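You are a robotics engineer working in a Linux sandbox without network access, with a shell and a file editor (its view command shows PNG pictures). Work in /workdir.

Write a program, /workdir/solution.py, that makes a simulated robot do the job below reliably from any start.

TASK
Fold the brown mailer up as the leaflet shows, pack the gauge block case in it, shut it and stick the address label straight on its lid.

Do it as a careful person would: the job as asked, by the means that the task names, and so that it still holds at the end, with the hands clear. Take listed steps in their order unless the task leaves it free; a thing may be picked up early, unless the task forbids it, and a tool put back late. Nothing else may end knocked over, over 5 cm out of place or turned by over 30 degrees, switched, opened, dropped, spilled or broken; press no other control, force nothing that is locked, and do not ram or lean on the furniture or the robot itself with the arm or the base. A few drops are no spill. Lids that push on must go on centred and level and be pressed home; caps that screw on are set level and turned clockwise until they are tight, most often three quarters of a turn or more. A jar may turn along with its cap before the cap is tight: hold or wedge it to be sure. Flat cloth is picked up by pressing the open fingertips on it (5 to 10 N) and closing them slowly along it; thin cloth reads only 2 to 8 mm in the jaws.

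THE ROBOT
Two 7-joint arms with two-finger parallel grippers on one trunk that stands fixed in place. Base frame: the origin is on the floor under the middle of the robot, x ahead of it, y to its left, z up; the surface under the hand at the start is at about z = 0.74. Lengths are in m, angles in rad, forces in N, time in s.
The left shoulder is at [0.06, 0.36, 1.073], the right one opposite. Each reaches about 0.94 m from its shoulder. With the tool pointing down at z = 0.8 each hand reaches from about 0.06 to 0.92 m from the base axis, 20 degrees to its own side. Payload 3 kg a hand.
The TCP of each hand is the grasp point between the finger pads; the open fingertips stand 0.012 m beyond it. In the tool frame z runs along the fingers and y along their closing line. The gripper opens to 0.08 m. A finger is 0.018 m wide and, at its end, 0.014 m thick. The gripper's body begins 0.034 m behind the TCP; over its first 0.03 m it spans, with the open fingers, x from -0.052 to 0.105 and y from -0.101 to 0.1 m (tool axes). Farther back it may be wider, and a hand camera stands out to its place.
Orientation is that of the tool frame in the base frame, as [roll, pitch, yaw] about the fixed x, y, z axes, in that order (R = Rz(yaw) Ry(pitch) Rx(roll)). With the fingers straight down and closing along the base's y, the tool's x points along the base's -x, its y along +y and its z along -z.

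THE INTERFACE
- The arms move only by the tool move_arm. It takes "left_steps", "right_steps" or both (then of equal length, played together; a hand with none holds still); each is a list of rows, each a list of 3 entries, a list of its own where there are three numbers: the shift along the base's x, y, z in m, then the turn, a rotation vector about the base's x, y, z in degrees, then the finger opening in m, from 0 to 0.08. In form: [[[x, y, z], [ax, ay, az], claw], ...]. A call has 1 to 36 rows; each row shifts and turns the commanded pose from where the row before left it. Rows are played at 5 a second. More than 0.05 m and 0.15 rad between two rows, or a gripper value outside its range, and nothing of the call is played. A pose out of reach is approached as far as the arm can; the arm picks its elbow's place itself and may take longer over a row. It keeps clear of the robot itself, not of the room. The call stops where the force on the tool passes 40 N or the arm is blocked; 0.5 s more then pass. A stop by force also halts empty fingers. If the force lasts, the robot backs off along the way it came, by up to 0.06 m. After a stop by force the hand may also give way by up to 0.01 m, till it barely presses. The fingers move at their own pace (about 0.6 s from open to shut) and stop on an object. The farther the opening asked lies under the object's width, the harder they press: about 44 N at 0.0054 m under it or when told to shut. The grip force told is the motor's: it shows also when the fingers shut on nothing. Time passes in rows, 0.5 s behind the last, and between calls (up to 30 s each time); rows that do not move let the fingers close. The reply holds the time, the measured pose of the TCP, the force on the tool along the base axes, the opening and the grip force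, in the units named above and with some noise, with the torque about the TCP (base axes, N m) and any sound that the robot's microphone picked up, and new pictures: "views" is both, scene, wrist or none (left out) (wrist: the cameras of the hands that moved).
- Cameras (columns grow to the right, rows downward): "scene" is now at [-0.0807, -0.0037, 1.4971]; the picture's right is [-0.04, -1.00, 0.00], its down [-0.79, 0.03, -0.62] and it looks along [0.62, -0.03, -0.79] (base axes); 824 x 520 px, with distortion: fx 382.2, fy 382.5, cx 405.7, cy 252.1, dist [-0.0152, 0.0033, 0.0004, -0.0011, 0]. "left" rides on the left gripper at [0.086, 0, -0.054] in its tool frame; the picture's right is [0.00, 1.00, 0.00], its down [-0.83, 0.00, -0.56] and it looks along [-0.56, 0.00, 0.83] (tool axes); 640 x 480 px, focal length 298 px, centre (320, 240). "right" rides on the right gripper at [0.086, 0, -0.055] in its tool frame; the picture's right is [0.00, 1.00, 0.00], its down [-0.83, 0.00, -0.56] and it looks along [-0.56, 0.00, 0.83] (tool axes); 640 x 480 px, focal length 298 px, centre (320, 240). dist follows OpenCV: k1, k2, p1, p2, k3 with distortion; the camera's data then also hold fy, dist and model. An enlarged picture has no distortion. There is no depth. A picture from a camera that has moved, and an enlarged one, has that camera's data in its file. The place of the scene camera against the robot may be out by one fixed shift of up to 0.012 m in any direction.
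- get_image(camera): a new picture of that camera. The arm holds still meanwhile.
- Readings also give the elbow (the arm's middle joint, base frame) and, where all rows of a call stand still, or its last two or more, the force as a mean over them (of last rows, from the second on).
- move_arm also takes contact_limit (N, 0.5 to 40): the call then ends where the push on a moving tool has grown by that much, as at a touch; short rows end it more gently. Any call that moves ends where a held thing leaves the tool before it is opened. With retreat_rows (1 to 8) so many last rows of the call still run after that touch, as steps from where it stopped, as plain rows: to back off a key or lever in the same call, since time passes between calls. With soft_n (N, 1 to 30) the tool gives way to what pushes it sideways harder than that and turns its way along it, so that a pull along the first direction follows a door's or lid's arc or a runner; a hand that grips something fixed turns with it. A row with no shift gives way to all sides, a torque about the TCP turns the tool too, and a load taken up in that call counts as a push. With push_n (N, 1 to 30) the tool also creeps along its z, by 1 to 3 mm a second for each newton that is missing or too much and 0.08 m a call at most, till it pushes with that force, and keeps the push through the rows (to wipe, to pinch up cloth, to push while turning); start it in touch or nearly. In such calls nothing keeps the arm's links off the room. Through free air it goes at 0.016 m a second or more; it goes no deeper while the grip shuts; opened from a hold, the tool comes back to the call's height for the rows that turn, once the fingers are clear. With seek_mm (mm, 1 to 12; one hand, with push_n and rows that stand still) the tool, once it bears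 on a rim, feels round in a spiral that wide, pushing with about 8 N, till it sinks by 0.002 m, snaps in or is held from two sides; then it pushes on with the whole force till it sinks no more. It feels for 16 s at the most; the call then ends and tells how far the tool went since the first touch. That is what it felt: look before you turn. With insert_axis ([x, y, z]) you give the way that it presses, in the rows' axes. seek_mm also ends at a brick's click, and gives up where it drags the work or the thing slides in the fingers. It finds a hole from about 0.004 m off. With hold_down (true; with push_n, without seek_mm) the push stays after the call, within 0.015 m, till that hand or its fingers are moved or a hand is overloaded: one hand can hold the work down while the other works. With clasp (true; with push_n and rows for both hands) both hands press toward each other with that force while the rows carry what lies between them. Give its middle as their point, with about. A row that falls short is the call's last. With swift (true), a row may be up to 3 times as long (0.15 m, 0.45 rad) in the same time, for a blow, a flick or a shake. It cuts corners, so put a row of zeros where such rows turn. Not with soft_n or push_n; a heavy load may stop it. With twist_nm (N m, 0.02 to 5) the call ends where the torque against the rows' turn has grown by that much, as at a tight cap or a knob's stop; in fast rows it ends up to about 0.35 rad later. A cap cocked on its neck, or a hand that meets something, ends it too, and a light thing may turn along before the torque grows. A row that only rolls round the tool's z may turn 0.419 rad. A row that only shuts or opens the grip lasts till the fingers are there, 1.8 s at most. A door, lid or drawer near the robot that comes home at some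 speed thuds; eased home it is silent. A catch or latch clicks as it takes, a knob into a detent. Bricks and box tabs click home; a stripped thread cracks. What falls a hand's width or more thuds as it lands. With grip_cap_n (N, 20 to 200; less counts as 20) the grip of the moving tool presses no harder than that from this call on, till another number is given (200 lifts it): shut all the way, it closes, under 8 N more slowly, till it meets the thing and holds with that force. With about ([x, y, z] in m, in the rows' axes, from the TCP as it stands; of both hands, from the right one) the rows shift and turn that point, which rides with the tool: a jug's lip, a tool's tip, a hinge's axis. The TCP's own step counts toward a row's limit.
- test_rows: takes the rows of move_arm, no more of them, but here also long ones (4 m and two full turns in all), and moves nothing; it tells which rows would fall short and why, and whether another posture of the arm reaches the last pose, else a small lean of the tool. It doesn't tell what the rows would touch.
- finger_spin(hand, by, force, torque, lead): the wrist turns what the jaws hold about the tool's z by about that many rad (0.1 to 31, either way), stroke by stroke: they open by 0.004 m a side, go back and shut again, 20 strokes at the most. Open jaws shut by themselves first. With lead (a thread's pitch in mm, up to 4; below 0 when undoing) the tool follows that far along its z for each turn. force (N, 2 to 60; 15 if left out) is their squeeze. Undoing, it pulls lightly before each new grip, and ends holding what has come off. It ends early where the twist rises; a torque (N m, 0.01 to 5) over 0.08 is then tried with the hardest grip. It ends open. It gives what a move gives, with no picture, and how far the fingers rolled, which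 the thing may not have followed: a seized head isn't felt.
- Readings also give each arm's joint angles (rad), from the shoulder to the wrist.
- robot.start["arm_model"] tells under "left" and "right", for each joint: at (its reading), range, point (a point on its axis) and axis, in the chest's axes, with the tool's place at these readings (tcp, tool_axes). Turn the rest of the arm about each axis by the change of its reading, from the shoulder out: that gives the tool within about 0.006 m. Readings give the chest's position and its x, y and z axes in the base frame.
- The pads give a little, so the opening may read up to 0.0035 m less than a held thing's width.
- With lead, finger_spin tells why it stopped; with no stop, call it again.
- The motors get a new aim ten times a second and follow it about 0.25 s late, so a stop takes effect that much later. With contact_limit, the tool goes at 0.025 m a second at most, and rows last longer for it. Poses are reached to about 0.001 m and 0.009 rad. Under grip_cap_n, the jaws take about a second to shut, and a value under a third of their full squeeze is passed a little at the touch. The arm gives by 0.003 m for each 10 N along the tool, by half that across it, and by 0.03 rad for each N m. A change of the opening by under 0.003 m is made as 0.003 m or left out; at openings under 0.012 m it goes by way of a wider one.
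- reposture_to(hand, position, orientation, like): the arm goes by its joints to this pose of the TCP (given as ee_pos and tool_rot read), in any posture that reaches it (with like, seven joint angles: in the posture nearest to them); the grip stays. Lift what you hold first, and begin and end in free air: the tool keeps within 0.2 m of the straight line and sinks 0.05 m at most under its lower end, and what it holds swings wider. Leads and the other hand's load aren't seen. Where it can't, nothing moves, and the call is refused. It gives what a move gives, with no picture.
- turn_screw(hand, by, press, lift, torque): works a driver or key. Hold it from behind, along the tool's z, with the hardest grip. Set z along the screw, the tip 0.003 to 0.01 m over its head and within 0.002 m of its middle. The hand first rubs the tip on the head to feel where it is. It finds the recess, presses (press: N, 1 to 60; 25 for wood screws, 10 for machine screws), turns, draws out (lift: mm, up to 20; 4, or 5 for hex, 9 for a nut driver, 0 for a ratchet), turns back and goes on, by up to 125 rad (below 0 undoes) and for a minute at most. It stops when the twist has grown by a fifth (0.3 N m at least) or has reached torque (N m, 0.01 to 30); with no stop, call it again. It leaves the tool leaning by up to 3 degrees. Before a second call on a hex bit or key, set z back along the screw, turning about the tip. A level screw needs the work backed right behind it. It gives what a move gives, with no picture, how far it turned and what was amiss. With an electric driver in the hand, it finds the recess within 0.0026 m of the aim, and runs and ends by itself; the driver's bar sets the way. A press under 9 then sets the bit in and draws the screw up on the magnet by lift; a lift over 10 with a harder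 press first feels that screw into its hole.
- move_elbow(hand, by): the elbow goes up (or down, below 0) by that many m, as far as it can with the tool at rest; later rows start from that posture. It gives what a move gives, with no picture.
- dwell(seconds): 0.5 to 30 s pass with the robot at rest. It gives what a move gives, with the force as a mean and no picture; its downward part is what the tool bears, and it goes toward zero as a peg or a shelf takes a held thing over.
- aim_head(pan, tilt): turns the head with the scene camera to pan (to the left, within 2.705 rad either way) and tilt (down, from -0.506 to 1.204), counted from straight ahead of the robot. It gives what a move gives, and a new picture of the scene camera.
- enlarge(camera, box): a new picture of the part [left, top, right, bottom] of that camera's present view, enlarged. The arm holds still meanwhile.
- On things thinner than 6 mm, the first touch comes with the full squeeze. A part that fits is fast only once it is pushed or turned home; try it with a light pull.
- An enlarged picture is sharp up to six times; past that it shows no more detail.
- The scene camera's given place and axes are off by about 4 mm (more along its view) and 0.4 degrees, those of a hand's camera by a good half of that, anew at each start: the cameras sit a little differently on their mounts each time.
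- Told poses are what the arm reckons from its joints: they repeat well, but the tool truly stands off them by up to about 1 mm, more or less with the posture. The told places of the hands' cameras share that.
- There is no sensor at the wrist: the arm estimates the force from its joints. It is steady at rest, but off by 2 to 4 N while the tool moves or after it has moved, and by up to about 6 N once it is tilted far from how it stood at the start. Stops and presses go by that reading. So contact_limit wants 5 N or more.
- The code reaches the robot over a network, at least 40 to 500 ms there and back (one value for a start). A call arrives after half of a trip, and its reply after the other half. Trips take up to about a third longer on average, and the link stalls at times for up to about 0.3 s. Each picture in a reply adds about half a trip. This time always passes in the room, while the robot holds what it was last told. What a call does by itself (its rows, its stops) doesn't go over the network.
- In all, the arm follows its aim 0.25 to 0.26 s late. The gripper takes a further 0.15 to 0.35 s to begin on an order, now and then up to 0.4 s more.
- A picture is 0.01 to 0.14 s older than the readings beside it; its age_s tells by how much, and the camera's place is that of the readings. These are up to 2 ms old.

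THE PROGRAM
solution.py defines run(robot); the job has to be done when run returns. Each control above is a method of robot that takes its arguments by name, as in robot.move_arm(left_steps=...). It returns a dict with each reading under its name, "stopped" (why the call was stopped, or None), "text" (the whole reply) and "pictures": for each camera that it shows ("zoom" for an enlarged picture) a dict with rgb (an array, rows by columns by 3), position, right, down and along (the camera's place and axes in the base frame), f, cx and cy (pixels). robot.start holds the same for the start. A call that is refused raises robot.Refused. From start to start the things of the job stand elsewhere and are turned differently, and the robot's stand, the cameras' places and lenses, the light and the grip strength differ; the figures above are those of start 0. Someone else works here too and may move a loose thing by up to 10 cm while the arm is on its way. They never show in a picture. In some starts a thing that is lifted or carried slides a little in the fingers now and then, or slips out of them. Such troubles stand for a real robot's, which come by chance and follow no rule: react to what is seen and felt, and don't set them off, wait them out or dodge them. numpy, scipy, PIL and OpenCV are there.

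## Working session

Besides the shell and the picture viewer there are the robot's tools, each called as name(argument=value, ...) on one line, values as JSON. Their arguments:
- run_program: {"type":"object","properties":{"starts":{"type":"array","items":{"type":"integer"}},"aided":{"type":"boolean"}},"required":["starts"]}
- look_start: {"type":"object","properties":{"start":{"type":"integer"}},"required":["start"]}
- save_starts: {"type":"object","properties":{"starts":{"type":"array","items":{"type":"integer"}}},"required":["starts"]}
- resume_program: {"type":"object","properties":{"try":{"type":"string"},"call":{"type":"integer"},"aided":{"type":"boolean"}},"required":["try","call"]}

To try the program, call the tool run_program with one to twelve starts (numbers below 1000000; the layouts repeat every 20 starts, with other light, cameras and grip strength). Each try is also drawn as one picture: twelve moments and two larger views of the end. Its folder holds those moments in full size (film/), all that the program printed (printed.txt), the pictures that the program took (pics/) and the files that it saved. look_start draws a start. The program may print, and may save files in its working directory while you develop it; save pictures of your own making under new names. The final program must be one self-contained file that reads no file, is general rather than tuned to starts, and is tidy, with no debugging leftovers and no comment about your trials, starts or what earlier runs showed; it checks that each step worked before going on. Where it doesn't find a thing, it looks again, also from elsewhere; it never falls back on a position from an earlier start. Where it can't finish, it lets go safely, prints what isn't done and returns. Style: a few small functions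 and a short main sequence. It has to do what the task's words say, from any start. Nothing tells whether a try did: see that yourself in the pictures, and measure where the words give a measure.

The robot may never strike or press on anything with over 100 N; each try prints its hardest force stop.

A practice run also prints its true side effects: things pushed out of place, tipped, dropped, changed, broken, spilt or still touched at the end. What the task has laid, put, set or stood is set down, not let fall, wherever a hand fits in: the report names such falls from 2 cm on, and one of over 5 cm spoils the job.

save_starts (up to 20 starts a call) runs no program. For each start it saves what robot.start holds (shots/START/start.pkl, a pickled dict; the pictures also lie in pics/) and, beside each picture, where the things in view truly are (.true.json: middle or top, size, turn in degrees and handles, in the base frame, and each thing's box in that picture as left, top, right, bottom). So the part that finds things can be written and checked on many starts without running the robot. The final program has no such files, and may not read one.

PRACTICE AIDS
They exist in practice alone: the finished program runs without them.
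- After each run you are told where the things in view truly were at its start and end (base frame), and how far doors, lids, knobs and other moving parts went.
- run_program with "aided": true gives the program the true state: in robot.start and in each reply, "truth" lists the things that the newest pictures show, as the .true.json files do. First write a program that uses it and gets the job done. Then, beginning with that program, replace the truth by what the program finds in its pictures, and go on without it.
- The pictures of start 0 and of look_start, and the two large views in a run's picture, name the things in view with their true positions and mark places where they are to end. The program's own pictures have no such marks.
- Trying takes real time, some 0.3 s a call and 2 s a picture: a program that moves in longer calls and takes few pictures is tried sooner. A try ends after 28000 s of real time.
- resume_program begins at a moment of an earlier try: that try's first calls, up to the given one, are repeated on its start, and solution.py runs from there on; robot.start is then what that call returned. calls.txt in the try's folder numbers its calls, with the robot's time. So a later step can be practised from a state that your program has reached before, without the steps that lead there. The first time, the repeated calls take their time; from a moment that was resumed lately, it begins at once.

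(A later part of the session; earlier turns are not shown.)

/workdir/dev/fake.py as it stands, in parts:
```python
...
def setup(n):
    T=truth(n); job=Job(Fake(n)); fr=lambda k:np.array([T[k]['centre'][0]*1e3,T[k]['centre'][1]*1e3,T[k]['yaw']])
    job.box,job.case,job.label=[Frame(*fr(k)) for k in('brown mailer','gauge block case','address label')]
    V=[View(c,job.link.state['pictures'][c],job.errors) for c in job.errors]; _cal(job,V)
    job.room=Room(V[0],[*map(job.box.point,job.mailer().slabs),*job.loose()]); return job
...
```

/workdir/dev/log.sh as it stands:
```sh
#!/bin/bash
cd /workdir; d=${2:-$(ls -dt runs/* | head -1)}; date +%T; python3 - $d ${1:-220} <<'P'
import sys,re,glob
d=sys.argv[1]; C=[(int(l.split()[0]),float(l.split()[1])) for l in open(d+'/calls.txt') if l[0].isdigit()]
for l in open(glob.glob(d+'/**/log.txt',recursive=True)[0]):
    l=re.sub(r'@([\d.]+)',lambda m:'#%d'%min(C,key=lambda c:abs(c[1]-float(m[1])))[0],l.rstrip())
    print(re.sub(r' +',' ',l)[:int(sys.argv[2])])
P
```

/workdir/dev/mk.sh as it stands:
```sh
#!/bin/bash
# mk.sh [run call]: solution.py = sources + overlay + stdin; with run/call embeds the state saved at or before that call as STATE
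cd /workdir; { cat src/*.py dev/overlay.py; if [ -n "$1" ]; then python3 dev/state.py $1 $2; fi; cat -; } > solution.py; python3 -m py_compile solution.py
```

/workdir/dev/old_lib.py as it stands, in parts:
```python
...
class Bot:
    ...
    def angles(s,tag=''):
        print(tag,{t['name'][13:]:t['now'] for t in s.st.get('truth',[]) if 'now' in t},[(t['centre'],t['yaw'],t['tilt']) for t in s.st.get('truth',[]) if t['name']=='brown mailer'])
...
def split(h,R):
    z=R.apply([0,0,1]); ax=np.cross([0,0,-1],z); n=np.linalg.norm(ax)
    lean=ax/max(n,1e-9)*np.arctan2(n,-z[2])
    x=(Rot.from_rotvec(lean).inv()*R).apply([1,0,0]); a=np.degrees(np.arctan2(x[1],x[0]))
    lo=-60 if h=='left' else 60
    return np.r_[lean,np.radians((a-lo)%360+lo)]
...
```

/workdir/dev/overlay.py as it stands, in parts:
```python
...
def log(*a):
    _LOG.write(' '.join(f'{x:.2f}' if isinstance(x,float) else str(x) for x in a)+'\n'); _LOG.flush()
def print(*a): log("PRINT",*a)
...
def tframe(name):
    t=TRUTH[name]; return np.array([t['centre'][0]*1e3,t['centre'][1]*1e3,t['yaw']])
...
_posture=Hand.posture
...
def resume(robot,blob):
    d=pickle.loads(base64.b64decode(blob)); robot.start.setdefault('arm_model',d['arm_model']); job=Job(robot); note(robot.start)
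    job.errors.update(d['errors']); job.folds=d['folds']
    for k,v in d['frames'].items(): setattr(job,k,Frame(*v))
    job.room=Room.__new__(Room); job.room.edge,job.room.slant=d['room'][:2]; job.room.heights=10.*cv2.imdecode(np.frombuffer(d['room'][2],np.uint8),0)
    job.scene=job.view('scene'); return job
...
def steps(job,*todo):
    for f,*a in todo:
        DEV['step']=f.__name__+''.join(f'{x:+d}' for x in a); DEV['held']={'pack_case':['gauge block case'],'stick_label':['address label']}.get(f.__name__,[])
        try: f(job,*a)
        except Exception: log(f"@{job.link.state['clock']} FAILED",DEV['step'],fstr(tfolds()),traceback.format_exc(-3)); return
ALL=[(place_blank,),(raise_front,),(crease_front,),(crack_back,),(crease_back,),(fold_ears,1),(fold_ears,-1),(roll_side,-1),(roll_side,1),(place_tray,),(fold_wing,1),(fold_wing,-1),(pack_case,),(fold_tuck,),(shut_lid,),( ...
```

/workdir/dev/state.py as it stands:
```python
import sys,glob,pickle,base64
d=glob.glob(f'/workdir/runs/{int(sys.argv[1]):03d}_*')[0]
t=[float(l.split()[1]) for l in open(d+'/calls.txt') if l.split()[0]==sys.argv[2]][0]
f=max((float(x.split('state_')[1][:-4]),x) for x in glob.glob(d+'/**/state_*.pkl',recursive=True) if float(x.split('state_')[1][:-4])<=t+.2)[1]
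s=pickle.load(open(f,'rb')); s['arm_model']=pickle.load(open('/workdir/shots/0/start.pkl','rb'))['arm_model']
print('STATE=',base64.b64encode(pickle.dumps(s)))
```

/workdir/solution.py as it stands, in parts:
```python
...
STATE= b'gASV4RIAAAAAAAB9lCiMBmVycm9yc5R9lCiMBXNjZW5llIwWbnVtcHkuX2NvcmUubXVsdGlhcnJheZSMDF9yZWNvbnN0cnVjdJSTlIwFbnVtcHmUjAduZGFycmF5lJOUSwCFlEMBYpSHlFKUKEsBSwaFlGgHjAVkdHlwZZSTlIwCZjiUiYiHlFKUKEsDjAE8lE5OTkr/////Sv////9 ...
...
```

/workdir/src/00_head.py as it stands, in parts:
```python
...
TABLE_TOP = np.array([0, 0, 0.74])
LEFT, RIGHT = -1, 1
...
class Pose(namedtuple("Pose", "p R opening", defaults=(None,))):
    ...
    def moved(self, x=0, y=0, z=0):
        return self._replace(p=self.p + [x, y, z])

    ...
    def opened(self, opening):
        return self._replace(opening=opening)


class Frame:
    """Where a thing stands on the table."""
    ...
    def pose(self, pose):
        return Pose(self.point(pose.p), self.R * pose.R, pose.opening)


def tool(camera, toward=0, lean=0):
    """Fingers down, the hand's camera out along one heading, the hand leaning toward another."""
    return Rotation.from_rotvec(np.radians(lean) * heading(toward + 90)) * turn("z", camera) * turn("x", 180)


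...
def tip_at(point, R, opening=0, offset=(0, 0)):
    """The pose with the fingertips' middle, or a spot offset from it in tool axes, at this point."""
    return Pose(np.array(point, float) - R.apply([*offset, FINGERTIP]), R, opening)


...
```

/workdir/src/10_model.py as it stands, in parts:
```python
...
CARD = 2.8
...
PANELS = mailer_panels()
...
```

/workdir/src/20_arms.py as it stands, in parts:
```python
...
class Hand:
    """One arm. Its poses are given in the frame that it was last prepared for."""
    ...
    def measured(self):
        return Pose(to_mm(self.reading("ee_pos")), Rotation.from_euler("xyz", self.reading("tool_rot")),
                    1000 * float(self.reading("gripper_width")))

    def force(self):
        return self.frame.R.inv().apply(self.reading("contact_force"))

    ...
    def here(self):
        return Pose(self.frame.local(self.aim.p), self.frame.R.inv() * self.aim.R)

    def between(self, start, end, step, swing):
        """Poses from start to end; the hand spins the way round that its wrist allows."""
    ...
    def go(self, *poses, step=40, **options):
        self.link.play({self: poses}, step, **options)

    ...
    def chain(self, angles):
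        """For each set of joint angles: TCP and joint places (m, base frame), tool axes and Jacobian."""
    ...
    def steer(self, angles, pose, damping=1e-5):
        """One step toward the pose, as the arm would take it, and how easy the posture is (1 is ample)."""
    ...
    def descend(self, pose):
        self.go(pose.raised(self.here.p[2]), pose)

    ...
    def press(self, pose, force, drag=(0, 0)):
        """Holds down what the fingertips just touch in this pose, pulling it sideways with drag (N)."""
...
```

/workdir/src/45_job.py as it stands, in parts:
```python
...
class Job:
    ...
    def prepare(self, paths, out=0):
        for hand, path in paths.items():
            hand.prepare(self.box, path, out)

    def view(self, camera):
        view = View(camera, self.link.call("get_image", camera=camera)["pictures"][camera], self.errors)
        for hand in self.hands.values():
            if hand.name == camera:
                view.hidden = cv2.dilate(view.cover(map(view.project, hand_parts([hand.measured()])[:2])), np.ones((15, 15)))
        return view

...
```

resume_program(try="073_start0", call=34, aided=true)

```text
start 0: the program ran to its end; ended at 82 s after 11 calls; force stops 1, the hardest at 40 N; side effects: mailer is still touched; picture: runs/074_start0/film.png
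truly, at the start (base frame, m): brown mailer middle [0.465, -0.039, 0.741], turned -104.0 degrees; gauge block case middle [0.558, -0.265, 0.752], turned -106.0 degrees; brown mailer inside top [0.469, -0.04, 0.743], turned -104.0 degrees; address label middle [0.559, 0.198, 0.815], turned -59.0 degrees; label feeder middle [0.596, 0.221, 0.777], turned -59.0 degrees; brown mailer left inner wall middle [0.506, 0.124, 0.741], turned to 0.0 degrees (shut 90.0, open 0.0); brown mailer right wall top middle [0.43, -0.176, 0.741], turned to 0.0 degrees (shut 90.0, open 0.0); brown mailer right inner wall middle [0.424, -0.202, 0.741], turned to 0.0 degrees (shut 90.0, open 0.0); brown mailer right back ear middle [0.512, -0.162, 0.741], turned to 0.0 degrees (shut 90.0, open 0.0); brown mailer left wall top middle [0.499, 0.097, 0.741], turned to 0.0 degrees (shut 90.0, open 0.0); brown mailer right outer wall middle [0.437, -0.149, 0.741], turned to -0.0 degrees (shut 90.0, open 0.0); brown mailer left outer wall middle [0.492, 0.07, 0.741], turned to -0.0 degrees (shut 90.0, open 0.0); small round plug gauge middle [0.48, -0.407, 0.786], turned -90.0 degrees; brown mailer right lid wing middle [0.591, -0.169, 0.741], turned to 0.0 degrees (shut 90.0, open 0.0); brown mailer left back ear middle [0.564, 0.046, 0.741], turned to 0.0 degrees (shut 90.0, open 0.0); brown mailer right front ear middle [0.365, -0.125, 0.741], turned to -0.0 degrees (shut 90.0, open 0.0)
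truly, at the end (base frame, m): brown mailer middle [0.464, -0.039, 0.741], turned -104.0 degrees; gauge block case middle [0.558, -0.265, 0.752], turned -106.0 degrees; brown mailer inside top [0.468, -0.04, 0.743], turned -104.0 degrees; address label middle [0.559, 0.198, 0.815], turned -59.0 degrees; brown mailer front wall middle [0.39, -0.02, 0.742], turned to 0.4 degrees (shut 90.0, open 0.0); brown mailer back wall middle [0.539, -0.058, 0.742], turned to 0.0 degrees (shut 90.0, open 0.0); brown mailer right outer wall middle [0.437, -0.149, 0.742], turned to 0.1 degrees (shut 90.0, open 0.0); brown mailer left outer wall middle [0.492, 0.07, 0.742], turned to 0.0 degrees (shut 90.0, open 0.0); brown mailer right front ear middle [0.365, -0.125, 0.742], turned to 0.0 degrees (shut 90.0, open 0.0); brown mailer right back ear middle [0.511, -0.162, 0.742], turned to 0.0 degrees (shut 90.0, open 0.0); brown mailer left front ear middle [0.417, 0.084, 0.742], turned to 0.0 degrees (shut 90.0, open 0.0); brown mailer left back ear middle [0.564, 0.047, 0.742], turned to 0.0 degrees (shut 90.0, open 0.0); brown mailer right wall top middle [0.43, -0.176, 0.742], turned to -0.0 degrees (shut 90.0, open 0.0); brown mailer left wall top middle [0.499, 0.097, 0.742], turned to -0.0 degrees (shut 90.0, open 0.0); brown mailer lid middle [0.612, -0.077, 0.742], turned to 0.0 degrees (shut 90.0, open 0.0); brown mailer right inner wall middle [0.423, -0.202, 0.742], turned to -0.0 degrees (shut 90.0, open 0.0)
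truly, parts that move: brown mailer left inner wall turns from 90 (shut) to 0 (open) degrees: 0 at the start, 0 to 0 on the way, 0 at the end; brown mailer right wall top turns from 90 (shut) to 0 (open) degrees: 0 at the start, 0 to 0 on the way, -0 at the end; brown mailer right inner wall turns from 90 (shut) to 0 (open) degrees: 0 at the start, 0 to 0 on the way, -0 at the end; brown mailer right back ear turns from 90 (shut) to 0 (open) degrees: 0 at the start, 0 to 0 on the way, 0 at the end; brown mailer left wall top turns from 90 (shut) to 0 (open) degrees: 0 at the start, 0 to 0 on the way, -0 at the end; brown mailer right outer wall turns from 90 (shut) to 0 (open) degrees: -0 at the start, -0 to 0.1 on the way, 0.1 at the end; brown mailer left outer wall turns from 90 (shut) to 0 (open) degrees: -0 at the start, -0 to -0 on the way, 0 at the end; brown mailer right lid wing turns from 90 (shut) to 0 (open) degrees: 0 at the start, 0 to 0 on the way, 0 at the end
```

```bash
cd /workdir && dev/log.sh 160
```

```text
17:13:43
 handiest left [1] 1.00
 #36 l [399.7 400.4 300.5] f [2. 1.1 0.2] w 80.00 [ 465. -39. -104.]
 #38 l [463.3 -40.9 18.7] f [0.5 0.8 1.8] w 80.00 [ 465. -39. -104.]
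 #39 l [463.2 -40.5 16.8] f [0.5 0.3 1. ] w 80.00 [ 465. -39. -104.]
 #40 l [463.6 -40.5 15.5] f [-1.2 3.3 10.4] w 80.00 [ 465. -39. -104.]
 #41 l [463.6 -40.5 15.5] f [ 0.9 1.5 14.4] w 80.00 [ 465. -39. -104.]
 #42 l [463.6 -40.5 15.5] f [ 0.9 1.2 14.4] w 80.00 [ 465. -39. -104.]
 #43 l [463.6 -40.5 15.4] f [ 0.5 1.9 16.7] w 80.00 [ 465. -39. -104.]
#44 >> stopped in row 1 (left hand): the force on the tool passed its limit at 40 N (the readings are from after the stop); the commanded pose is now the mea
 #44 l [463.2 -40.4 15.6] f [1. 0.9 2.1] w 80.00 [ 464. -39. -104.]
#45 FAILED place_blank Traceback (most recent call last):
 File "solution.py", line 1256, in go
 for q in list(self.between(self.here.opened(80),p,10,0.12)): _go(self,q,step=10)
 ~~~^^^^^^^^^^^^^^^^
 File "solution.py", line 272, in go
 self.link.play({self: poses}, step, **options)
 ~~~~~~~~~~~~~~^^^^^^^^^^^^^^^^^^^^^^^^^^^^^^^^
 File "solution.py", line 214, in play
 raise Trouble(reply["stopped"] or hitch[0])
<run_path>.Trouble: stopped in row 1 (left hand): the force on the tool passed its limit at 40 N (the readings are from after the stop); the commanded pose is n
```

```bash
cd /workdir && dev/mk.sh 73 33 <<'E'
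def run(robot):
    job=resume(robot,STATE); h=job.hands[LEFT]
    P=lambda x,y,a:Frame(x,y,a).pose(tip_at((0,0,CARD),tool(90),80))
    h.prepare(Frame(),[P(465,-39,-104),P(380,-39,-90)])
    for force,step,push in((8,5,0),(8,10,0),(8,10,8),(8,5,8),(12,3,0),(6,5,0),(12,10,12)):
        b=tframe('brown mailer'); g=np.array([380,-39,-90]) if b[0]>420 else np.array([465,-39,-104])
        h.press(P(*b),force); sunk=h.here.p[2]-P(*b).p[2]; f0=h.force()
        try: h.go(P(*g).moved(z=sunk),step=step,**(dict(push_n=push) if push else {}))
        except Trouble as e: log('T',str(e)[:60])
        log(force,step,push,'sunk',sunk,f0,'->',h.force(),h.measured().p,'box',tframe('brown mailer'),g)
        h.go(h.here.moved(z=15),step=4); job.view('scene'); log('   up',h.measured().p,h.aim.p,tframe('brown mailer')); h.aim=h.measured().opened(80)
E
```

```text
(no output)
```

resume_program(try="073_start0", call=34, aided=true)

```text
start 0: the program ran to its end; ended at 143 s after 50 calls; force stops 1, the hardest at 40 N; side effects: none; picture: runs/075_start0/film.png
truly, at the start (base frame, m): brown mailer middle [0.465, -0.039, 0.741], turned -104.0 degrees; gauge block case middle [0.558, -0.265, 0.752], turned -106.0 degrees; brown mailer inside top [0.469, -0.04, 0.743], turned -104.0 degrees; address label middle [0.559, 0.198, 0.815], turned -59.0 degrees; label feeder middle [0.596, 0.221, 0.777], turned -59.0 degrees; brown mailer left inner wall middle [0.506, 0.124, 0.741], turned to 0.0 degrees (shut 90.0, open 0.0); brown mailer right wall top middle [0.43, -0.176, 0.741], turned to 0.0 degrees (shut 90.0, open 0.0); brown mailer right inner wall middle [0.424, -0.202, 0.741], turned to 0.0 degrees (shut 90.0, open 0.0); brown mailer right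 back ear middle [0.512, -0.162, 0.741], turned to 0.0 degrees (shut 90.0, open 0.0); brown mailer left wall top middle [0.499, 0.097, 0.741], turned to 0.0 degrees (shut 90.0, open 0.0); brown mailer right outer wall middle [0.437, -0.149, 0.741], turned to -0.0 degrees (shut 90.0, open 0.0); brown mailer left outer wall middle [0.492, 0.07, 0.741], turned to -0.0 degrees (shut 90.0, open 0.0); small round plug gauge middle [0.48, -0.407, 0.786], turned -90.0 degrees; brown mailer right lid wing middle [0.591, -0.169, 0.741], turned to 0.0 degrees (shut 90.0, open 0.0); brown mailer left back ear middle [0.564, 0.046, 0.741], turned to 0.0 degrees (shut 90.0, open 0.0); brown mailer right front ear middle [0.365, -0.125, 0.741], turned to -0.0 degrees (shut 90.0, open 0.0)
truly, at the end (base frame, m): brown mailer middle [0.403, -0.043, 0.742], turned -95.0 degrees; gauge block case middle [0.558, -0.265, 0.752], turned -106.0 degrees; brown mailer inside top [0.407, -0.044, 0.743], turned -95.0 degrees; address label middle [0.559, 0.198, 0.815], turned -59.0 degrees; brown mailer front wall middle [0.326, -0.036, 0.742], turned to 0.4 degrees (shut 90.0, open 0.0); brown mailer back wall middle [0.48, -0.051, 0.742], turned to -0.0 degrees (shut 90.0, open 0.0); brown mailer left outer wall middle [0.413, 0.069, 0.742], turned to 0.0 degrees (shut 90.0, open 0.0); brown mailer left front ear middle [0.338, 0.071, 0.742], turned to 0.1 degrees (shut 90.0, open 0.0); brown mailer right outer wall middle [0.392, -0.156, 0.742], turned to 0.2 degrees (shut 90.0, open 0.0); brown mailer right front ear middle [0.317, -0.143, 0.742], turned to 0.0 degrees (shut 90.0, open 0.0); brown mailer left wall top middle [0.416, 0.097, 0.742], turned to -0.0 degrees (shut 90.0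, open 0.0); brown mailer left back ear middle [0.488, 0.057, 0.742], turned to 0.1 degrees (shut 90.0, open 0.0); brown mailer right wall top middle [0.39, -0.184, 0.742], turned to -0.0 degrees (shut 90.0, open 0.0); brown mailer right back ear middle [0.468, -0.157, 0.742], turned to 0.4 degrees (shut 90.0, open 0.0); brown mailer left inner wall middle [0.419, 0.124, 0.742], turned to -0.0 degrees (shut 90.0, open 0.0); brown mailer right inner wall middle [0.387, -0.211, 0.742], turned to -0.0 degrees (shut 90.0, open 0.0)
truly, parts that move: brown mailer left inner wall turns from 90 (shut) to 0 (open) degrees: 0 at the start, 0 to 0 on the way, -0 at the end; brown mailer right wall top turns from 90 (shut) to 0 (open) degrees: 0 at the start, 0 to 0 on the way, -0 at the end; brown mailer right inner wall turns from 90 (shut) to 0 (open) degrees: 0 at the start, 0 to 0 on the way, -0 at the end; brown mailer right back ear turns from 90 (shut) to 0 (open) degrees: 0 at the start, 0 to 0.4 on the way, 0.4 at the end; brown mailer left wall top turns from 90 (shut) to 0 (open) degrees: 0 at the start, 0 to 0 on the way, -0 at the end; brown mailer right outer wall turns from 90 (shut) to 0 (open) degrees: -0 at the start, -0 to 0.2 on the way, 0.2 at the end; brown mailer left outer wall turns from 90 (shut) to 0 (open) degrees: -0 at the start, -0 to 0.1 on the way, 0 at the end; brown mailer right lid wing turns from 90 (shut) to 0 (open) degrees: 0 at the start, 0 to 0 on the way, 0 at the end
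```

```bash
cd /workdir && dev/log.sh 200
```

```text
17:15:46
8 5 0 sunk -3.00 [-1.7 3.9 10.4] -> [5.6 1.1 9.6] [380.5 -38.8 15.4] box [ 424. -40. -101.] [380 -39 -90]
 up [380. -38.8 27.7] [380. -39. 26.8] [ 423. -40. -101.]
8 10 0 sunk -3.00 [-1.4 3.4 11. ] -> [5.2 0.4 9.3] [381. -39.3 15.6] box [399. -40. -98.] [380 -39 -90]
 up [379.6 -38.8 26.8] [380. -39. 26.8] [399. -40. -98.]
#53 >> stopped in row 3 (left hand): the force on the tool passed its limit at 40 N (the readings are from after the stop); the commanded pose is now the mea
T stopped in row 3 (left hand): the force on the tool passed i
8 10 8 sunk -3.00 [-0.3 3.4 11.8] -> [1.3 0.9 1.7] [410.7 -40.7 15.4] box [403. -41. -98.] [ 465 -39 -104]
 up [411.1 -40.5 31.5] [410.7 -40.7 30.4] [403. -41. -98.]
8 5 8 sunk -2.33 [ 1.9 -0.2 10.1] -> [-3.4 1.9 10.8] [464.8 -38.6 15.8] box [435. -44. -99.] [ 465 -39 -104]
 up [464.8 -39.4 28.3] [465. -39. 27.5] [435. -44. -99.]
12 3 0 sunk -3.64 [ 1.5 0.5 13.5] -> [ 5.2 1.8 11.9] [381.8 -39.5 15.6] box [398. -42. -95.] [380 -39 -90]
 up [379.2 -38.9 25.9] [380. -39. 26.2] [397. -42. -95.]
6 5 0 sunk -2.41 [0.4 0.2 8.1] -> [-3.3 2.2 10.5] [465.2 -39.1 15.4] box [434. -45. -98.] [ 465 -39 -104]
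 up [465.7 -38.5 27.3] [465. -39. 27.4] [435. -45. -98.]
12 10 12 sunk -4.20 [-0.6 1.8 13.5] -> [ 7.5 -1. 13. ] [382.5 -39.9 15.6] box [404. -43. -95.] [380 -39 -90]
 up [380.1 -38.9 25.6] [380. -39. 25.6] [403. -43. -95.]
```

```bash
cd /workdir && dev/mk.sh 73 33 <<'E'
def run(robot):
    job=resume(robot,STATE); h=job.hands[LEFT]
    P=lambda x,y,a:Frame(x,y,a).pose(tip_at((0,0,CARD),tool(90),80))
    h.prepare(Frame(),[P(465,-39,-104),P(380,-39,-90)])
    for force,step,d in((20,1,(-35,0,0)),(20,2,(-35,0,0)),(12,1,(35,0,0)),(25,1.5,(0,30,0)),(20,1,(0,0,30)),(12,1,(0,0,-30)),(20,2,(-30,-30,20))):
        b=tframe('brown mailer'); g=b+d
        h.press(P(*b),force); sunk=h.here.p[2]-P(*b).p[2]; f0=h.force()
        n=int((np.hypot(*d[:2])+abs(d[2])*.82)/step)
        try: h.go(*[P(*q).moved(z=sunk) for q in np.linspace(b,g,n+1)[1:]])
        except Trouble as e: log('T',str(e)[:60])
        f1=h.force()
        h.go(h.here.moved(z=15),step=4); job.view('scene'); log(force,step,'sunk',sunk,f0,'->',f1,d,tframe('brown mailer')-b); h.aim=h.measured().opened(80)
E
```

```text
(no output)
```

resume_program(try="073_start0", call=34, aided=true)

```text
start 0: the program ran to its end; ended at 177 s after 65 calls; force stops 4, the hardest at 40 N; side effects: none; picture: runs/076_start0/film.png
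truly, at the start (base frame, m): brown mailer middle [0.465, -0.039, 0.741], turned -104.0 degrees; gauge block case middle [0.558, -0.265, 0.752], turned -106.0 degrees; brown mailer inside top [0.469, -0.04, 0.743], turned -104.0 degrees; address label middle [0.559, 0.198, 0.815], turned -59.0 degrees; label feeder middle [0.596, 0.221, 0.777], turned -59.0 degrees; brown mailer left inner wall middle [0.506, 0.124, 0.741], turned to 0.0 degrees (shut 90.0, open 0.0); brown mailer right wall top middle [0.43, -0.176, 0.741], turned to 0.0 degrees (shut 90.0, open 0.0); brown mailer right inner wall middle [0.424, -0.202, 0.741], turned to 0.0 degrees (shut 90.0, open 0.0); brown mailer right back ear middle [0.512, -0.162, 0.741], turned to 0.0 degrees (shut 90.0, open 0.0); brown mailer left wall top middle [0.499, 0.097, 0.741], turned to 0.0 degrees (shut 90.0, open 0.0); brown mailer right outer wall middle [0.437, -0.149, 0.741], turned to -0.0 degrees (shut 90.0, open 0.0); brown mailer left outer wall middle [0.492, 0.07, 0.741], turned to -0.0 degrees (shut 90.0, open 0.0); small round plug gauge middle [0.48, -0.407, 0.786], turned -90.0 degrees; brown mailer right lid wing middle [0.591, -0.169, 0.741], turned to 0.0 degrees (shut 90.0, open 0.0); brown mailer left back ear middle [0.564, 0.046, 0.741], turned to 0.0 degrees (shut 90.0, open 0.0); brown mailer right front ear middle [0.365, -0.125, 0.741], turned to -0.0 degrees (shut 90.0, open 0.0)
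truly, at the end (base frame, m): brown mailer middle [0.457, -0.06, 0.741], turned -92.0 degrees; gauge block case middle [0.558, -0.265, 0.752], turned -106.0 degrees; brown mailer inside top [0.461, -0.06, 0.743], turned -92.0 degrees; address label middle [0.559, 0.198, 0.815], turned -59.0 degrees; brown mailer front wall middle [0.38, -0.058, 0.742], turned to 0.7 degrees (shut 90.0, open 0.0); brown mailer back wall middle [0.534, -0.062, 0.742], turned to 0.0 degrees (shut 90.0, open 0.0); brown mailer right outer wall middle [0.454, -0.173, 0.742], turned to 0.5 degrees (shut 90.0, open 0.0); brown mailer right front ear middle [0.379, -0.165, 0.742], turned to 0.4 degrees (shut 90.0, open 0.0); brown mailer left outer wall middle [0.46, 0.053, 0.742], turned to 0.2 degrees (shut 90.0, open 0.0); brown mailer right back ear middle [0.53, -0.169, 0.742], turned to 0.6 degrees (shut 90.0, open 0.0); brown mailer right wall top middle [0.453, -0.201, 0.742], turned to -0.0 degrees (shut 90.0, open 0.0); brown mailer left front ear middle [0.384, 0.05, 0.742], turned to 0.6 degrees (shut 90.0, open 0.0); brown mailer left back ear middle [0.536, 0.046, 0.742], turned to 0.8 degrees (shut 90.0, open 0.0); brown mailer left wall top middle [0.461, 0.081, 0.742], turned to 0.0 degrees (shut 90.0, open 0.0); brown mailer lid middle [0.61, -0.064, 0.742], turned to -0.0 degrees (shut 90.0, open 0.0); brown mailer right inner wall middle [0.453, -0.228, 0.742], turned to -0.0 degrees (shut 90.0, open 0.0)
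truly, parts that move: brown mailer left inner wall turns from 90 (shut) to 0 (open) degrees: 0 at the start, 0 to 0 on the way, -0 at the end; brown mailer right wall top turns from 90 (shut) to 0 (open) degrees: 0 at the start, 0 to 0 on the way, -0 at the end; brown mailer right inner wall turns from 90 (shut) to 0 (open) degrees: 0 at the start, 0 to 0 on the way, -0 at the end; brown mailer right back ear turns from 90 (shut) to 0 (open) degrees: 0 at the start, 0 to 0.6 on the way, 0.6 at the end; brown mailer left wall top turns from 90 (shut) to 0 (open) degrees: 0 at the start, 0 to 0 on the way, 0 at the end; brown mailer right outer wall turns from 90 (shut) to 0 (open) degrees: -0 at the start, -0 to 0.5 on the way, 0.5 at the end; brown mailer left outer wall turns from 90 (shut) to 0 (open) degrees: -0 at the start, -0 to 0.7 on the way, 0.2 at the end; brown mailer right lid wing turns from 90 (shut) to 0 (open) degrees: 0 at the start, 0 to 0 on the way, 0 at the end
```

```bash
cd /workdir && dev/log.sh 200
```

```text
17:19:32
#44 >> stopped in row 8 (left hand): the force on the tool passed its limit at 40 N (the readings are from after the stop); the commanded pose is now the mea
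T stopped in row 8 (left hand): the force on the tool passed i
20 1 sunk -7.87 [-0.9 4.7 23. ] -> [0.5 1.4 1.6] (-35, 0, 0) [-2. -1. 0.]
#53 >> stopped in row 7 (left hand): the force on the tool passed its limit at 40 N (the readings are from after the stop); the commanded pose is now the mea
T stopped in row 7 (left hand): the force on the tool passed i
20 2 sunk -7.28 [ 0.7 0.3 20.3] -> [-1.3 0.5 1.1] (-35, 0, 0) [-7. -1. 0.]
12 1 sunk -4.43 [ 0. 3.2 13.1] -> [-3.9 0.3 12.1] (35, 0, 0) [27. -4. -1.]
#70 >> stopped in row 9 (left hand): the force on the tool passed its limit at 40 N (the readings are from after the stop); the commanded pose is now the mea
T stopped in row 9 (left hand): the force on the tool passed i
25 1.50 sunk -9.94 [-2.1 2.3 25.4] -> [-0.2 1.7 1. ] (0, 30, 0) [0. 4. 0.]
20 1 sunk -8.24 [-0.3 5. 22.4] -> [ 3.6 1.3 18.9] (0, 0, 30) [-3. -1. 6.]
12 1 sunk -3.00 [-2.5 5.2 11.9] -> [ 1.7 1.3 11.2] (0, 0, -30) [-2. 0. -3.]
#96 >> stopped in row 29 (left hand): the force on the tool passed its limit at 40 N (the readings are from after the stop); the commanded pose is now the me
T stopped in row 29 (left hand): the force on the tool passed
20 2 sunk -8.63 [-0.1 2.7 21.5] -> [-0.1 0.5 1.1] (-30, -30, 20) [-21. -18. 10.]
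```

```bash
cd /workdir && cat > dev/e1.py <<'E'
import sys; sys.path.insert(0,'/workdir/dev')
src=open('/workdir/dev/fake.py').read().split("if __name__")[0]; exec(src)
def comps(self,angles,pose):
    tcp,joints,axes,jac=self.chain(angles[None]); a=angles[None]
    miss=np.c_[pose.p/1000+TABLE_TOP-tcp,(pose.R*Rotation.from_matrix(axes).inv()).as_rotvec()]
    low,high=np.transpose(self.model['range']); lim=np.minimum(a-low,high-a)[0]/0.3
    return dict(**{f'q{i+1}':lim[i] for i in range(7)},sing=np.sqrt(np.linalg.eigvalsh(jac@jac.transpose(0,2,1))[0,0].clip(0))/.07,out=(-self.side*joints[0,3,1]-.2)/.15,up=(joints[0,3,2]-1)/.1,flex=(3-angles[3])/.3,miss=2-np.linalg.norm(miss)/.003)
def why(self,frame,path):
    q,e=_posture(self,frame,path); path=[frame.pose(p) for p in path]; worst=(9,)
    a=q[None]
    for i,(s,t) in enumerate(zip(path,path[1:])):
        for p in self.between(s,t,20,.08):
            a,_=self.steer(a,p); c=comps(self,a[0],p); a,_=self.steer(a,p); k=min(c,key=c.get)
            if c[k]<worst[0]: worst=(round(c[k],2),k,i,np.round(a[0],2).tolist())
    return q,e,worst
def posture(self,frame,path):
    q,e,w=why(self,frame,path); DEV['ease']=1
    if e<0.6 and len(path)>3: log('   ',DEV.get('step'),self.name,round(e,2),len(path),w)
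    return q,e
if __name__=='__main__':
  Hand.posture=posture; Hand.feel_table=lambda s,p:(s.descend(p),0)[1]
  job=setup(0); print(job.hands[1].model['range'])
  for x,y,a in eval(sys.argv[1]):
    print('==',x,y,a); job.box=Frame(x,y,a); job.folds=dict.fromkeys(PANELS,0.)
    steps(job,*ALL[1:9])
E
python3 dev/e1.py "[(465,-39,-104),(420,-50,-90),(370,-50,-90),(320,-50,-90)]"
```

```text
PRINT [[-2.86234, 2.86234], [-1.72788, 1.72788], [-2.86234, 2.86234], [0.10472, 3.03687], [-2.86234, 2.86234], [-0.57596, 3.12414], [-3.64774, 2.07694]]
PRINT == 465 -39 -104
    fold_ears+1 right -0.96 27 (np.float64(-0.96), 'q6', 10, [0.27, 0.69, 0.52, 2.56, 1.03, -0.86, -0.23])
    fold_ears-1 left -0.1 27 (np.float64(-0.1), 'q6', 10, [0.39, 0.67, 0.34, 2.43, 0.65, -0.61, -0.4])
PRINT == 420 -50 -90
    crack_back left 0.44 6 (np.float64(0.44), 'q2', 4, [-0.77, 1.6, 1.33, 2.12, -0.83, 1.1, -0.32])
    fold_ears+1 right -1.34 27 (np.float64(-1.34), 'miss', 16, [-1.68, 1.88, 0.9, 2.9, -2.46, 1.42, 1.27])
    fold_ears-1 left -0.81 27 (np.float64(-0.81), 'miss', 17, [-1.13, 1.77, 1.14, 2.68, -2.26, 1.29, 1.62])
PRINT == 370 -50 -90
    crack_back left 0.43 6 (np.float64(0.43), 'miss', 4, [-0.82, 1.43, 1.21, 2.44, -1.22, 0.75, -0.13])
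    fold_ears+1 right -1.67 27 (np.float64(-1.67), 'q6', 11, [0.12, 0.78, 0.69, 2.75, 0.87, -1.08, -0.22])
    fold_ears-1 left -0.91 27 (np.float64(-0.91), 'q6', 9, [0.49, 0.66, 0.47, 2.65, 0.83, -0.85, -0.2])
    roll_side-1 right 0.27 4 (np.float64(0.31), 'flex', 1, [-1.5, 1.52, 1.56, 2.91, -1.45, 1.04, -0.19])
    roll_side+1 right 0.23 47 (np.float64(0.23), 'flex', 1, [-1.81, 1.24, 1.71, 2.93, -1.36, 1.28, 1.11])
PRINT == 320 -50 -90
    crack_back left 0.35 6 (np.float64(0.37), 'up', 4, [-0.87, 1.6, 1.26, 2.4, -0.97, 0.96, -0.16])
    fold_ears+1 right -2.11 27 (np.float64(-2.11), 'miss', 16, [-1.66, 1.6, 0.72, 3.1, -2.66, 1.31, 1.49])
    fold_ears-1 left -1.08 27 (np.float64(-1.08), 'miss', 17, [-1.19, 1.81, 0.97, 2.89, -2.46, 1.42, 1.75])
    roll_side-1 right -0.18 4 (np.float64(-0.14), 'flex', 1, [-1.58, 1.56, 1.54, 3.04, -1.5, 1.07, -0.13])
    roll_side-1 left 0.18 47 (np.float64(0.18), 'flex', 1, [-1.46, 1.11, 1.75, 2.94, -1.3, 1.16, 1.47])
    roll_side+1 left 0.37 4 (np.float64(0.4), 'up', 2, [-0.84, 1.56, 1.11, 2.63, -2.1, 0.86, 0.34])
    roll_side+1 right -0.29 47 (np.float64(-0.29), 'flex', 1, [-1.98, 1.26, 1.79, 3.08, -1.34, 1.27, 1.1])
```

```bash
cd /workdir && cat dev/old_steps.py | cut -c1-260 | sed -n 1,140p
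```

```text
PARK={'left':(0.40,0.40,1.02),'right':(0.40,-0.40,1.02)}
def OTHER(h): return 'left' if h=='right' else 'right'
def park(b,*hs):
    for h in hs:
        p=b.cmd[h][0]; 
    b.move(**{h:[(np.r_[b.cmd[h][0][:2],max(b.cmd[h][0][2],0.98)],),(PARK[h],Rz(-90 if h=='left' else 90)*DOWN)] for h in hs})
def L(b,F,t,h,T,*n): print(f"@{b.st['clock']}",t,ang(b,*n),tip(b,F,h,T),force(b,F,h),boxpose(b))
def front(b):
    F=boxframe(b); H,Pu='right','left'
    hold(b,F,H,45,56,tool(F,0,(0,27)),0.08,(0,-8),fz=25)
    mv=lambda way,**k:b.move(**{Pu:way},**k)
    R=tool(F,180); T=face(F,R,(0,1)); X=-24; z0=1.3
    P=lambda y,z:(at(F,(X,y,z),R,T),R,0.0)
    mv([P(-104,60),P(-104,4)]); mv(P(-104,z0),v=0.0007)
    b.zoom(F.p(-30,-70,20),0.12,Pu)
    mv([P(-101,z0),P(-96.5,z0+.7)],v=0.001)
    rad=lambda a:np.interp(a,[0,25,45,65,90],[44,44,45,45.5,46])
    Q=lambda a:P(*np.add(arc(-52.5,rad(a),a,-1),(0,.6)))
    mv([Q(a) for a in range(4,93,4)]); L(b,F,'up',Pu,T,'FW')
    mv([Q(a) for a in range(84,59,-8)]+[P(-95,36),P(-100,60)],v=0.008)
    up(b,H,0.012); F=boxframe(b); X=-30; R=tool(F,180)
    hold(b,F,H,55,88,tool(F,0,(0,27)),0.08,(0,-3),fz=20,over=12)
    Q=lambda a:P(*arc(-52.5,38,a,-1))
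    mv([P(-95,28),Q(48)],v=0.01)
    mv([Q(a) for a in range(52,157,4)]); b.note(b.r.dwell(seconds=6)); L(b,F,'over',Pu,T,'FW')
    mv([Q(a) for a in range(152,71,-8)]+[P(-70,80)],v=0.01); L(b,F,'rest',Pu,T,'FW','LFE')
    up(b,H,0.05); park(b,H)
def carry(b,x,y,yaw):
    F=boxframe(b); G=Frame((x,y),yaw); h='left'; a=np.radians(A(b,'FW')); y0=-52.5-40*np.cos(a)
    g=lambda F,z,w:(F.p(-35,y0,z),tool(F,180),w)
    b.move(left=[g(F,75,.04),g(F,40,.04)],v=0.015); b.move(left=[g(F,40,0)]*2)
    print('grip',b.st['left_gripper_width'])
    b.move(left=[g(F,46,0),g(G,46,0)],v=0.015); b.move(left=g(G,40.5,0),v=0.002); b.move(left=[g(G,40.5,0.03),g(G,40.5,0.03),g(G,90,.03)],v=0.015)
    print('carried',boxpose(b),ang(b,'FW'))
def back(b):
    F=boxframe(b); H,Pu='left','right'
    hold(b,F,H,-160,0,tool(F,180,(180,27)),0.06,(0,3),fz=20,over=100)
    mv=lambda way,**k:b.move(**{Pu:way},**k)
    R=tool(F,0); T=face(F,R,(0,-1)); X=-38; z0=1.3
    P=lambda y,z:(at(F,(X,y,z),R,T),R,0.0)
    mv([P(250,120),P(250,4)]); mv(P(250,z0),v=0.0007)
    b.zoom(F.p(-30,130,20),0.15,Pu); L(b,F,'down',Pu,T,'BW','L','TF')
    mv([P(247,z0),P(243.5,z0+.5)],v=0.001); L(b,F,'in',Pu,T,'BW','L','TF')
    rad=lambda a:np.interp(a,[0,20,50,96],[191.5,191,191,191.5])
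    Q=lambda a:P(*np.add(arc(52.5,rad(a),a,1),(0,.5)))
    for a0,a1,d in((0,10,1),(10,24,2),(24,60,3),(60,96,4)):
        mv([Q(a) for a in range(a0+d,a1+1,d)]); L(b,F,a1,Pu,T,'BW','L','TF')
    b.note(b.r.dwell(seconds=4))
    mv([P(*arc(52.5,191.5,a,1)) for a in range(90,35,-6)]+[P(225,130)]); L(b,F,'rest',Pu,T,'BW','L','TF')
def touch(F,P,n,R,w=0.0,side=0,depth=0):
    """pose in which the fingertip (side -1/+1: that finger alone) lies against the plane through P with normal n, centred on P"""
    n=np.array(n,float); m=(F.R.inv()*R).inv().apply(n)
    h=9*abs(m[0])+(6.9 if side else 13.8+w*500)*abs(m[1])+max(0,depth*m[2])
    return at(F,np.array(P)+n*h,R,(0,side*(w*500+6.9),12)),R,w
def wall(s,a,r,x):
    """point on the outer face of the front (s=-1) or back (s=1) wall, and its normal"""
    a=np.radians(a); n=np.array([0,s*np.sin(a),-np.cos(a)])
    return np.array([x,s*(52.5+r*np.cos(a)),1.4+r*np.sin(a)])+1.4*n,n
def tilt(b,top=42):
    F=boxframe(b); p0,R0=b.cmd['left']; p0=p0+[0,0,.001]
    hold(b,F,'right',62,74,tool(F,90,(60,14)),0.0,fz=22,over=70)
    Q=lambda a:tilted(F,R0,p0,(0,52.5,1.4),a)
    b.move(left=[Q(a) for a in range(2,top+1,2)]); b.note(b.r.dwell(seconds=4)); b.zoom(F.p(0,30,40),0.2); L(b,F,'tilted','left',(0,0,12),'BW','FW','L'); q(b)
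    b.move(left=[Q(a) for a in range(top-3,23,-3)])
    b.move(right=[(F.p(80,100,60),),(F.p(110,170,140),)],v=0.02)
    b.move(left=[Q(a) for a in range(21,-1,-3)]); let_go(b,'left'); b.zoom(F.p(0,30,40),0.2); L(b,F,'flat','left',(0,0,12),'BW','FW','L')
def back2(b):
    F=boxframe(b); Pu='right'; w=0.06; T=(0,0,12)
    mv=lambda way,**k:b.move(**{Pu:way},**k)
    def E(a):
        R=tool(F,90,(90,np.interp(a,[30,90],[0,35]))); y,z=arc(52.5,194.5,a,1); k=np.interp(a,[12,20,60,98],[30,30,22,18])
        return at(F,(10,y+1,z),R,(-9.5,0,12-k)),R,w
    R=tool(F,90,(90,35))
    def Q(a):
        p,_,_=touch(F,*wall(1,a,38,-15),R,w); return p-[0,0,np.interp(a,[110,130,156],[0,.001,.005])],R,w
    S=lambda a,r:touch(F,*wall(1,a,r,np.interp(r,[40,170],[-15,10])),R,w)
    p,R1,_=E(14); mv([(np.r_[p[:2]+F.d(0,.004,0)[:2],b.cmd[Pu][0][2]],R1,w),(p+F.d(0,.004,0),)],v=0.03); b.zoom(F.p(0,130,60),0.2)
    for a0,a1 in((14,32),(32,50),(50,74),(74,98)):
        mv([E(a) for a in range(a0+3,a1+1,3)]); L(b,F,a1,Pu,T,'BW','L','TF')
    q(b)
    mv([S(100,r) for r in range(172,40,-8)]+[Q(100)]); L(b,F,'slid',Pu,T,'BW','L','TF')
    for a0,a1 in((100,130),(130,144),(144,154)):
        mv([Q(a) for a in np.linspace(a0,a1,(a1-a0)//3+1)[1:]]); L(b,F,a1,Pu,T,'BW','L','LBE')
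    b.note(b.r.dwell(seconds=6)); L(b,F,a1,Pu,T,'BW','L','LBE'); b.zoom(F.p(0,0,40),0.22)
    mv([Q(a) for a in range(150,74,-5)]); mv([(F.p(-15,120,55),),(F.p(0,150,230),)],v=0.015); L(b,F,'rest',Pu,T,'BW','L','LBE')
def ear(sx,sy,e,r,z):
    e=np.radians(e); n=np.array([sx*np.sin(e),sy*np.cos(e),0])
    return np.array([sx*(85+r*np.cos(e)),sy*(52.5-r*np.sin(e)),z])+1.4*n,n
def mir(sx,a): return a if sx>0 else 540-a
def ears(b,sx,top=154):
    F=boxframe(b); h='right' if sx>0 else 'left'; mv=lambda way,**k:b.move(**{h:way},**k); n=h[0].upper(); T=(0,0,12)
    def Q(e):
        c=mir(sx,np.interp(e,[-30,0,45,90,130],[355,330,300,285,270])); return touch(F,*ear(sx,1,e,34,26),tool(F,c,(c,33)),0.08,sx,10)
    def Q2(e): return touch(F,*ear(sx,-1,e,37,14),tool(F,270,(mir(sx,np.interp(e,[-45,30],[290,340])),20)))
    for q,e0,nm,wl in((Q,-32,'BE','BW'),(Q2,-50,'FE','FW')):
        reach(b,h,q(e0)); b.zoom(F.p(sx*40,20,25),0.1)
        for a0,a1 in((e0,30),(30,90),(90,130),(130,top)):
            mv([q(a) for a in np.linspace(a0,a1,(a1-a0)//6+1)[1:]]); L(b,F,a1,h,T,n+nm,wl)
        b.note(b.r.dwell(seconds=5))
        mv([q(a) for a in range(top-8,79,-8)]); up(b,h,0.07); L(b,F,'rest',h,T,n+nm,wl)
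def grip_front(b,sx,a=87,X=52):
    F=boxframe(b); h='right' if sx>0 else 'left'; c=mir(sx,0); Q=Rx(90-a)
    R=F.R*Q*F.R.inv()*tool(F,c,(c,28)); P=lambda r:F.p(*(Q.apply([sx*(X+(r-36)*.53),0,r])+[0,-52.5,1.4]))
    b.move(**{h:[(np.r_[P(90)[:2],max(b.cmd[h][0][2],P(90)[2])],R,.03),(P(70),)]}); b.move(**{h:(P(36),)},v=0.01)
    b.move(**{h:[(None,None,0.0)]*2}); b.move(**{h:(P(36)-[0,0,.002],)},v=0.001); print('grip',b.st[h+'_gripper_width'],force(b,F,h),boxpose(b))
def let_go(b,h,w=0.03,d=0.06):
    b.move(**{h:(b.cmd[h][0]+[0,0,.0015],)}); b.move(**{h:[(None,None,w)]*2}); b.move(**{h:(b.cmd[h][0]-b.cmd[h][1].apply([0,0,d]),)},v=0.015)
def snd(b): return [l for l in b.st['text'].split('\n') if 'sound' in l.lower() or 'heard' in l.lower() or 'click' in l.lower()]
def side(b,sx):
    F=boxframe(b); h='right' if sx>0 else 'left'; n=h[0].upper(); mv=lambda way,**k:b.move(**{h:way},**k)
    R=tool(F,270); w=0.048; T=face(F,R,(-sx,0),w); Y=-24; z0=1.3
    P=lambda x,z:(at(F,(sx*x,Y,z),R,T),R,w)
    def lg(t): L(b,F,t,h,T,n+'OW',n+'WT',n+'IW',n+'FE',n+'BE','BW')
    mv([(np.r_[P(199,0)[0][:2],b.cmd[h][0][2]],R,w),P(199,4)]); mv(P(199,z0),v=0.0007)
    b.zoom(F.p(sx*100,10,25),0.1)
    mv([P(195,z0),P(190.5,z0+.6)],v=0.001); lg('in')
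    Q=lambda a:P(*np.add(arc(141,49,a,1),(0,.6)))
    mv([Q(a) for a in range(4,73,4)]); lg(72)
    mv([P(*arc(141,np.interp(a,[24,68],[60,50]),a,1)) for a in range(64,20,-8)]+[P(198,14)]); lg('rest')
    Q=lambda a:P(*np.add(arc(88,np.interp(a,[18,40],[101,97]),a,1),(1,-17)))
    mv([P(188,14)]+[Q(a) for a in range(20,41,2)],v=0.004); lg(40)
    mv([Q(a) for a in range(44,61,4)]); lg(60)
    Q=lambda a:P(*arc(88,np.interp(a,[54,110],[83,76]),a,1))
    for a0,a1,d in((54,82,4),(82,110,4)):
        mv([Q(a) for a in range(a0+d,a1+1,d)]); lg(a1)
    def Q(f,r,w=w):
        a=np.radians(f); u=np.array([-sx*np.sin(a),0,np.cos(a)]); nn=np.array([sx*np.cos(a),0,np.sin(a)]); a1=np.radians(min(f,90))
        return touch(F,np.array([sx*(88-6.7*np.sin(a1)),Y,50.7+6.7*np.cos(a1)])+r*u+1.4*nn,nn,R,w,sx)
    rr=lambda f:np.interp(f,[15,30,60,90,115],[35,34,31,35,36])
    for a0,a1 in((55,90),(90,115)):
        mv([Q(f,rr(f)) for f in range(a0+5,a1+1,5)]); lg(a1)
    b.zoom(F.p(sx*70,10,25),0.08)
    z1=F.inv(b.cmd[h][0])[2]
    for ws in((44,40,36),(32,28,24)):
        mv([(F.p(sx*(90-k/2),Y,np.interp(k,[24,48],[36,z1])),R,k/1000) for k in ws for _ in range(3)]); lg(ws[-1])
    seat(b,sx)
def sure(b,**k):
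    for i in range(4):
        st=b.move(**k)
        if not st['stopped']: return st
```

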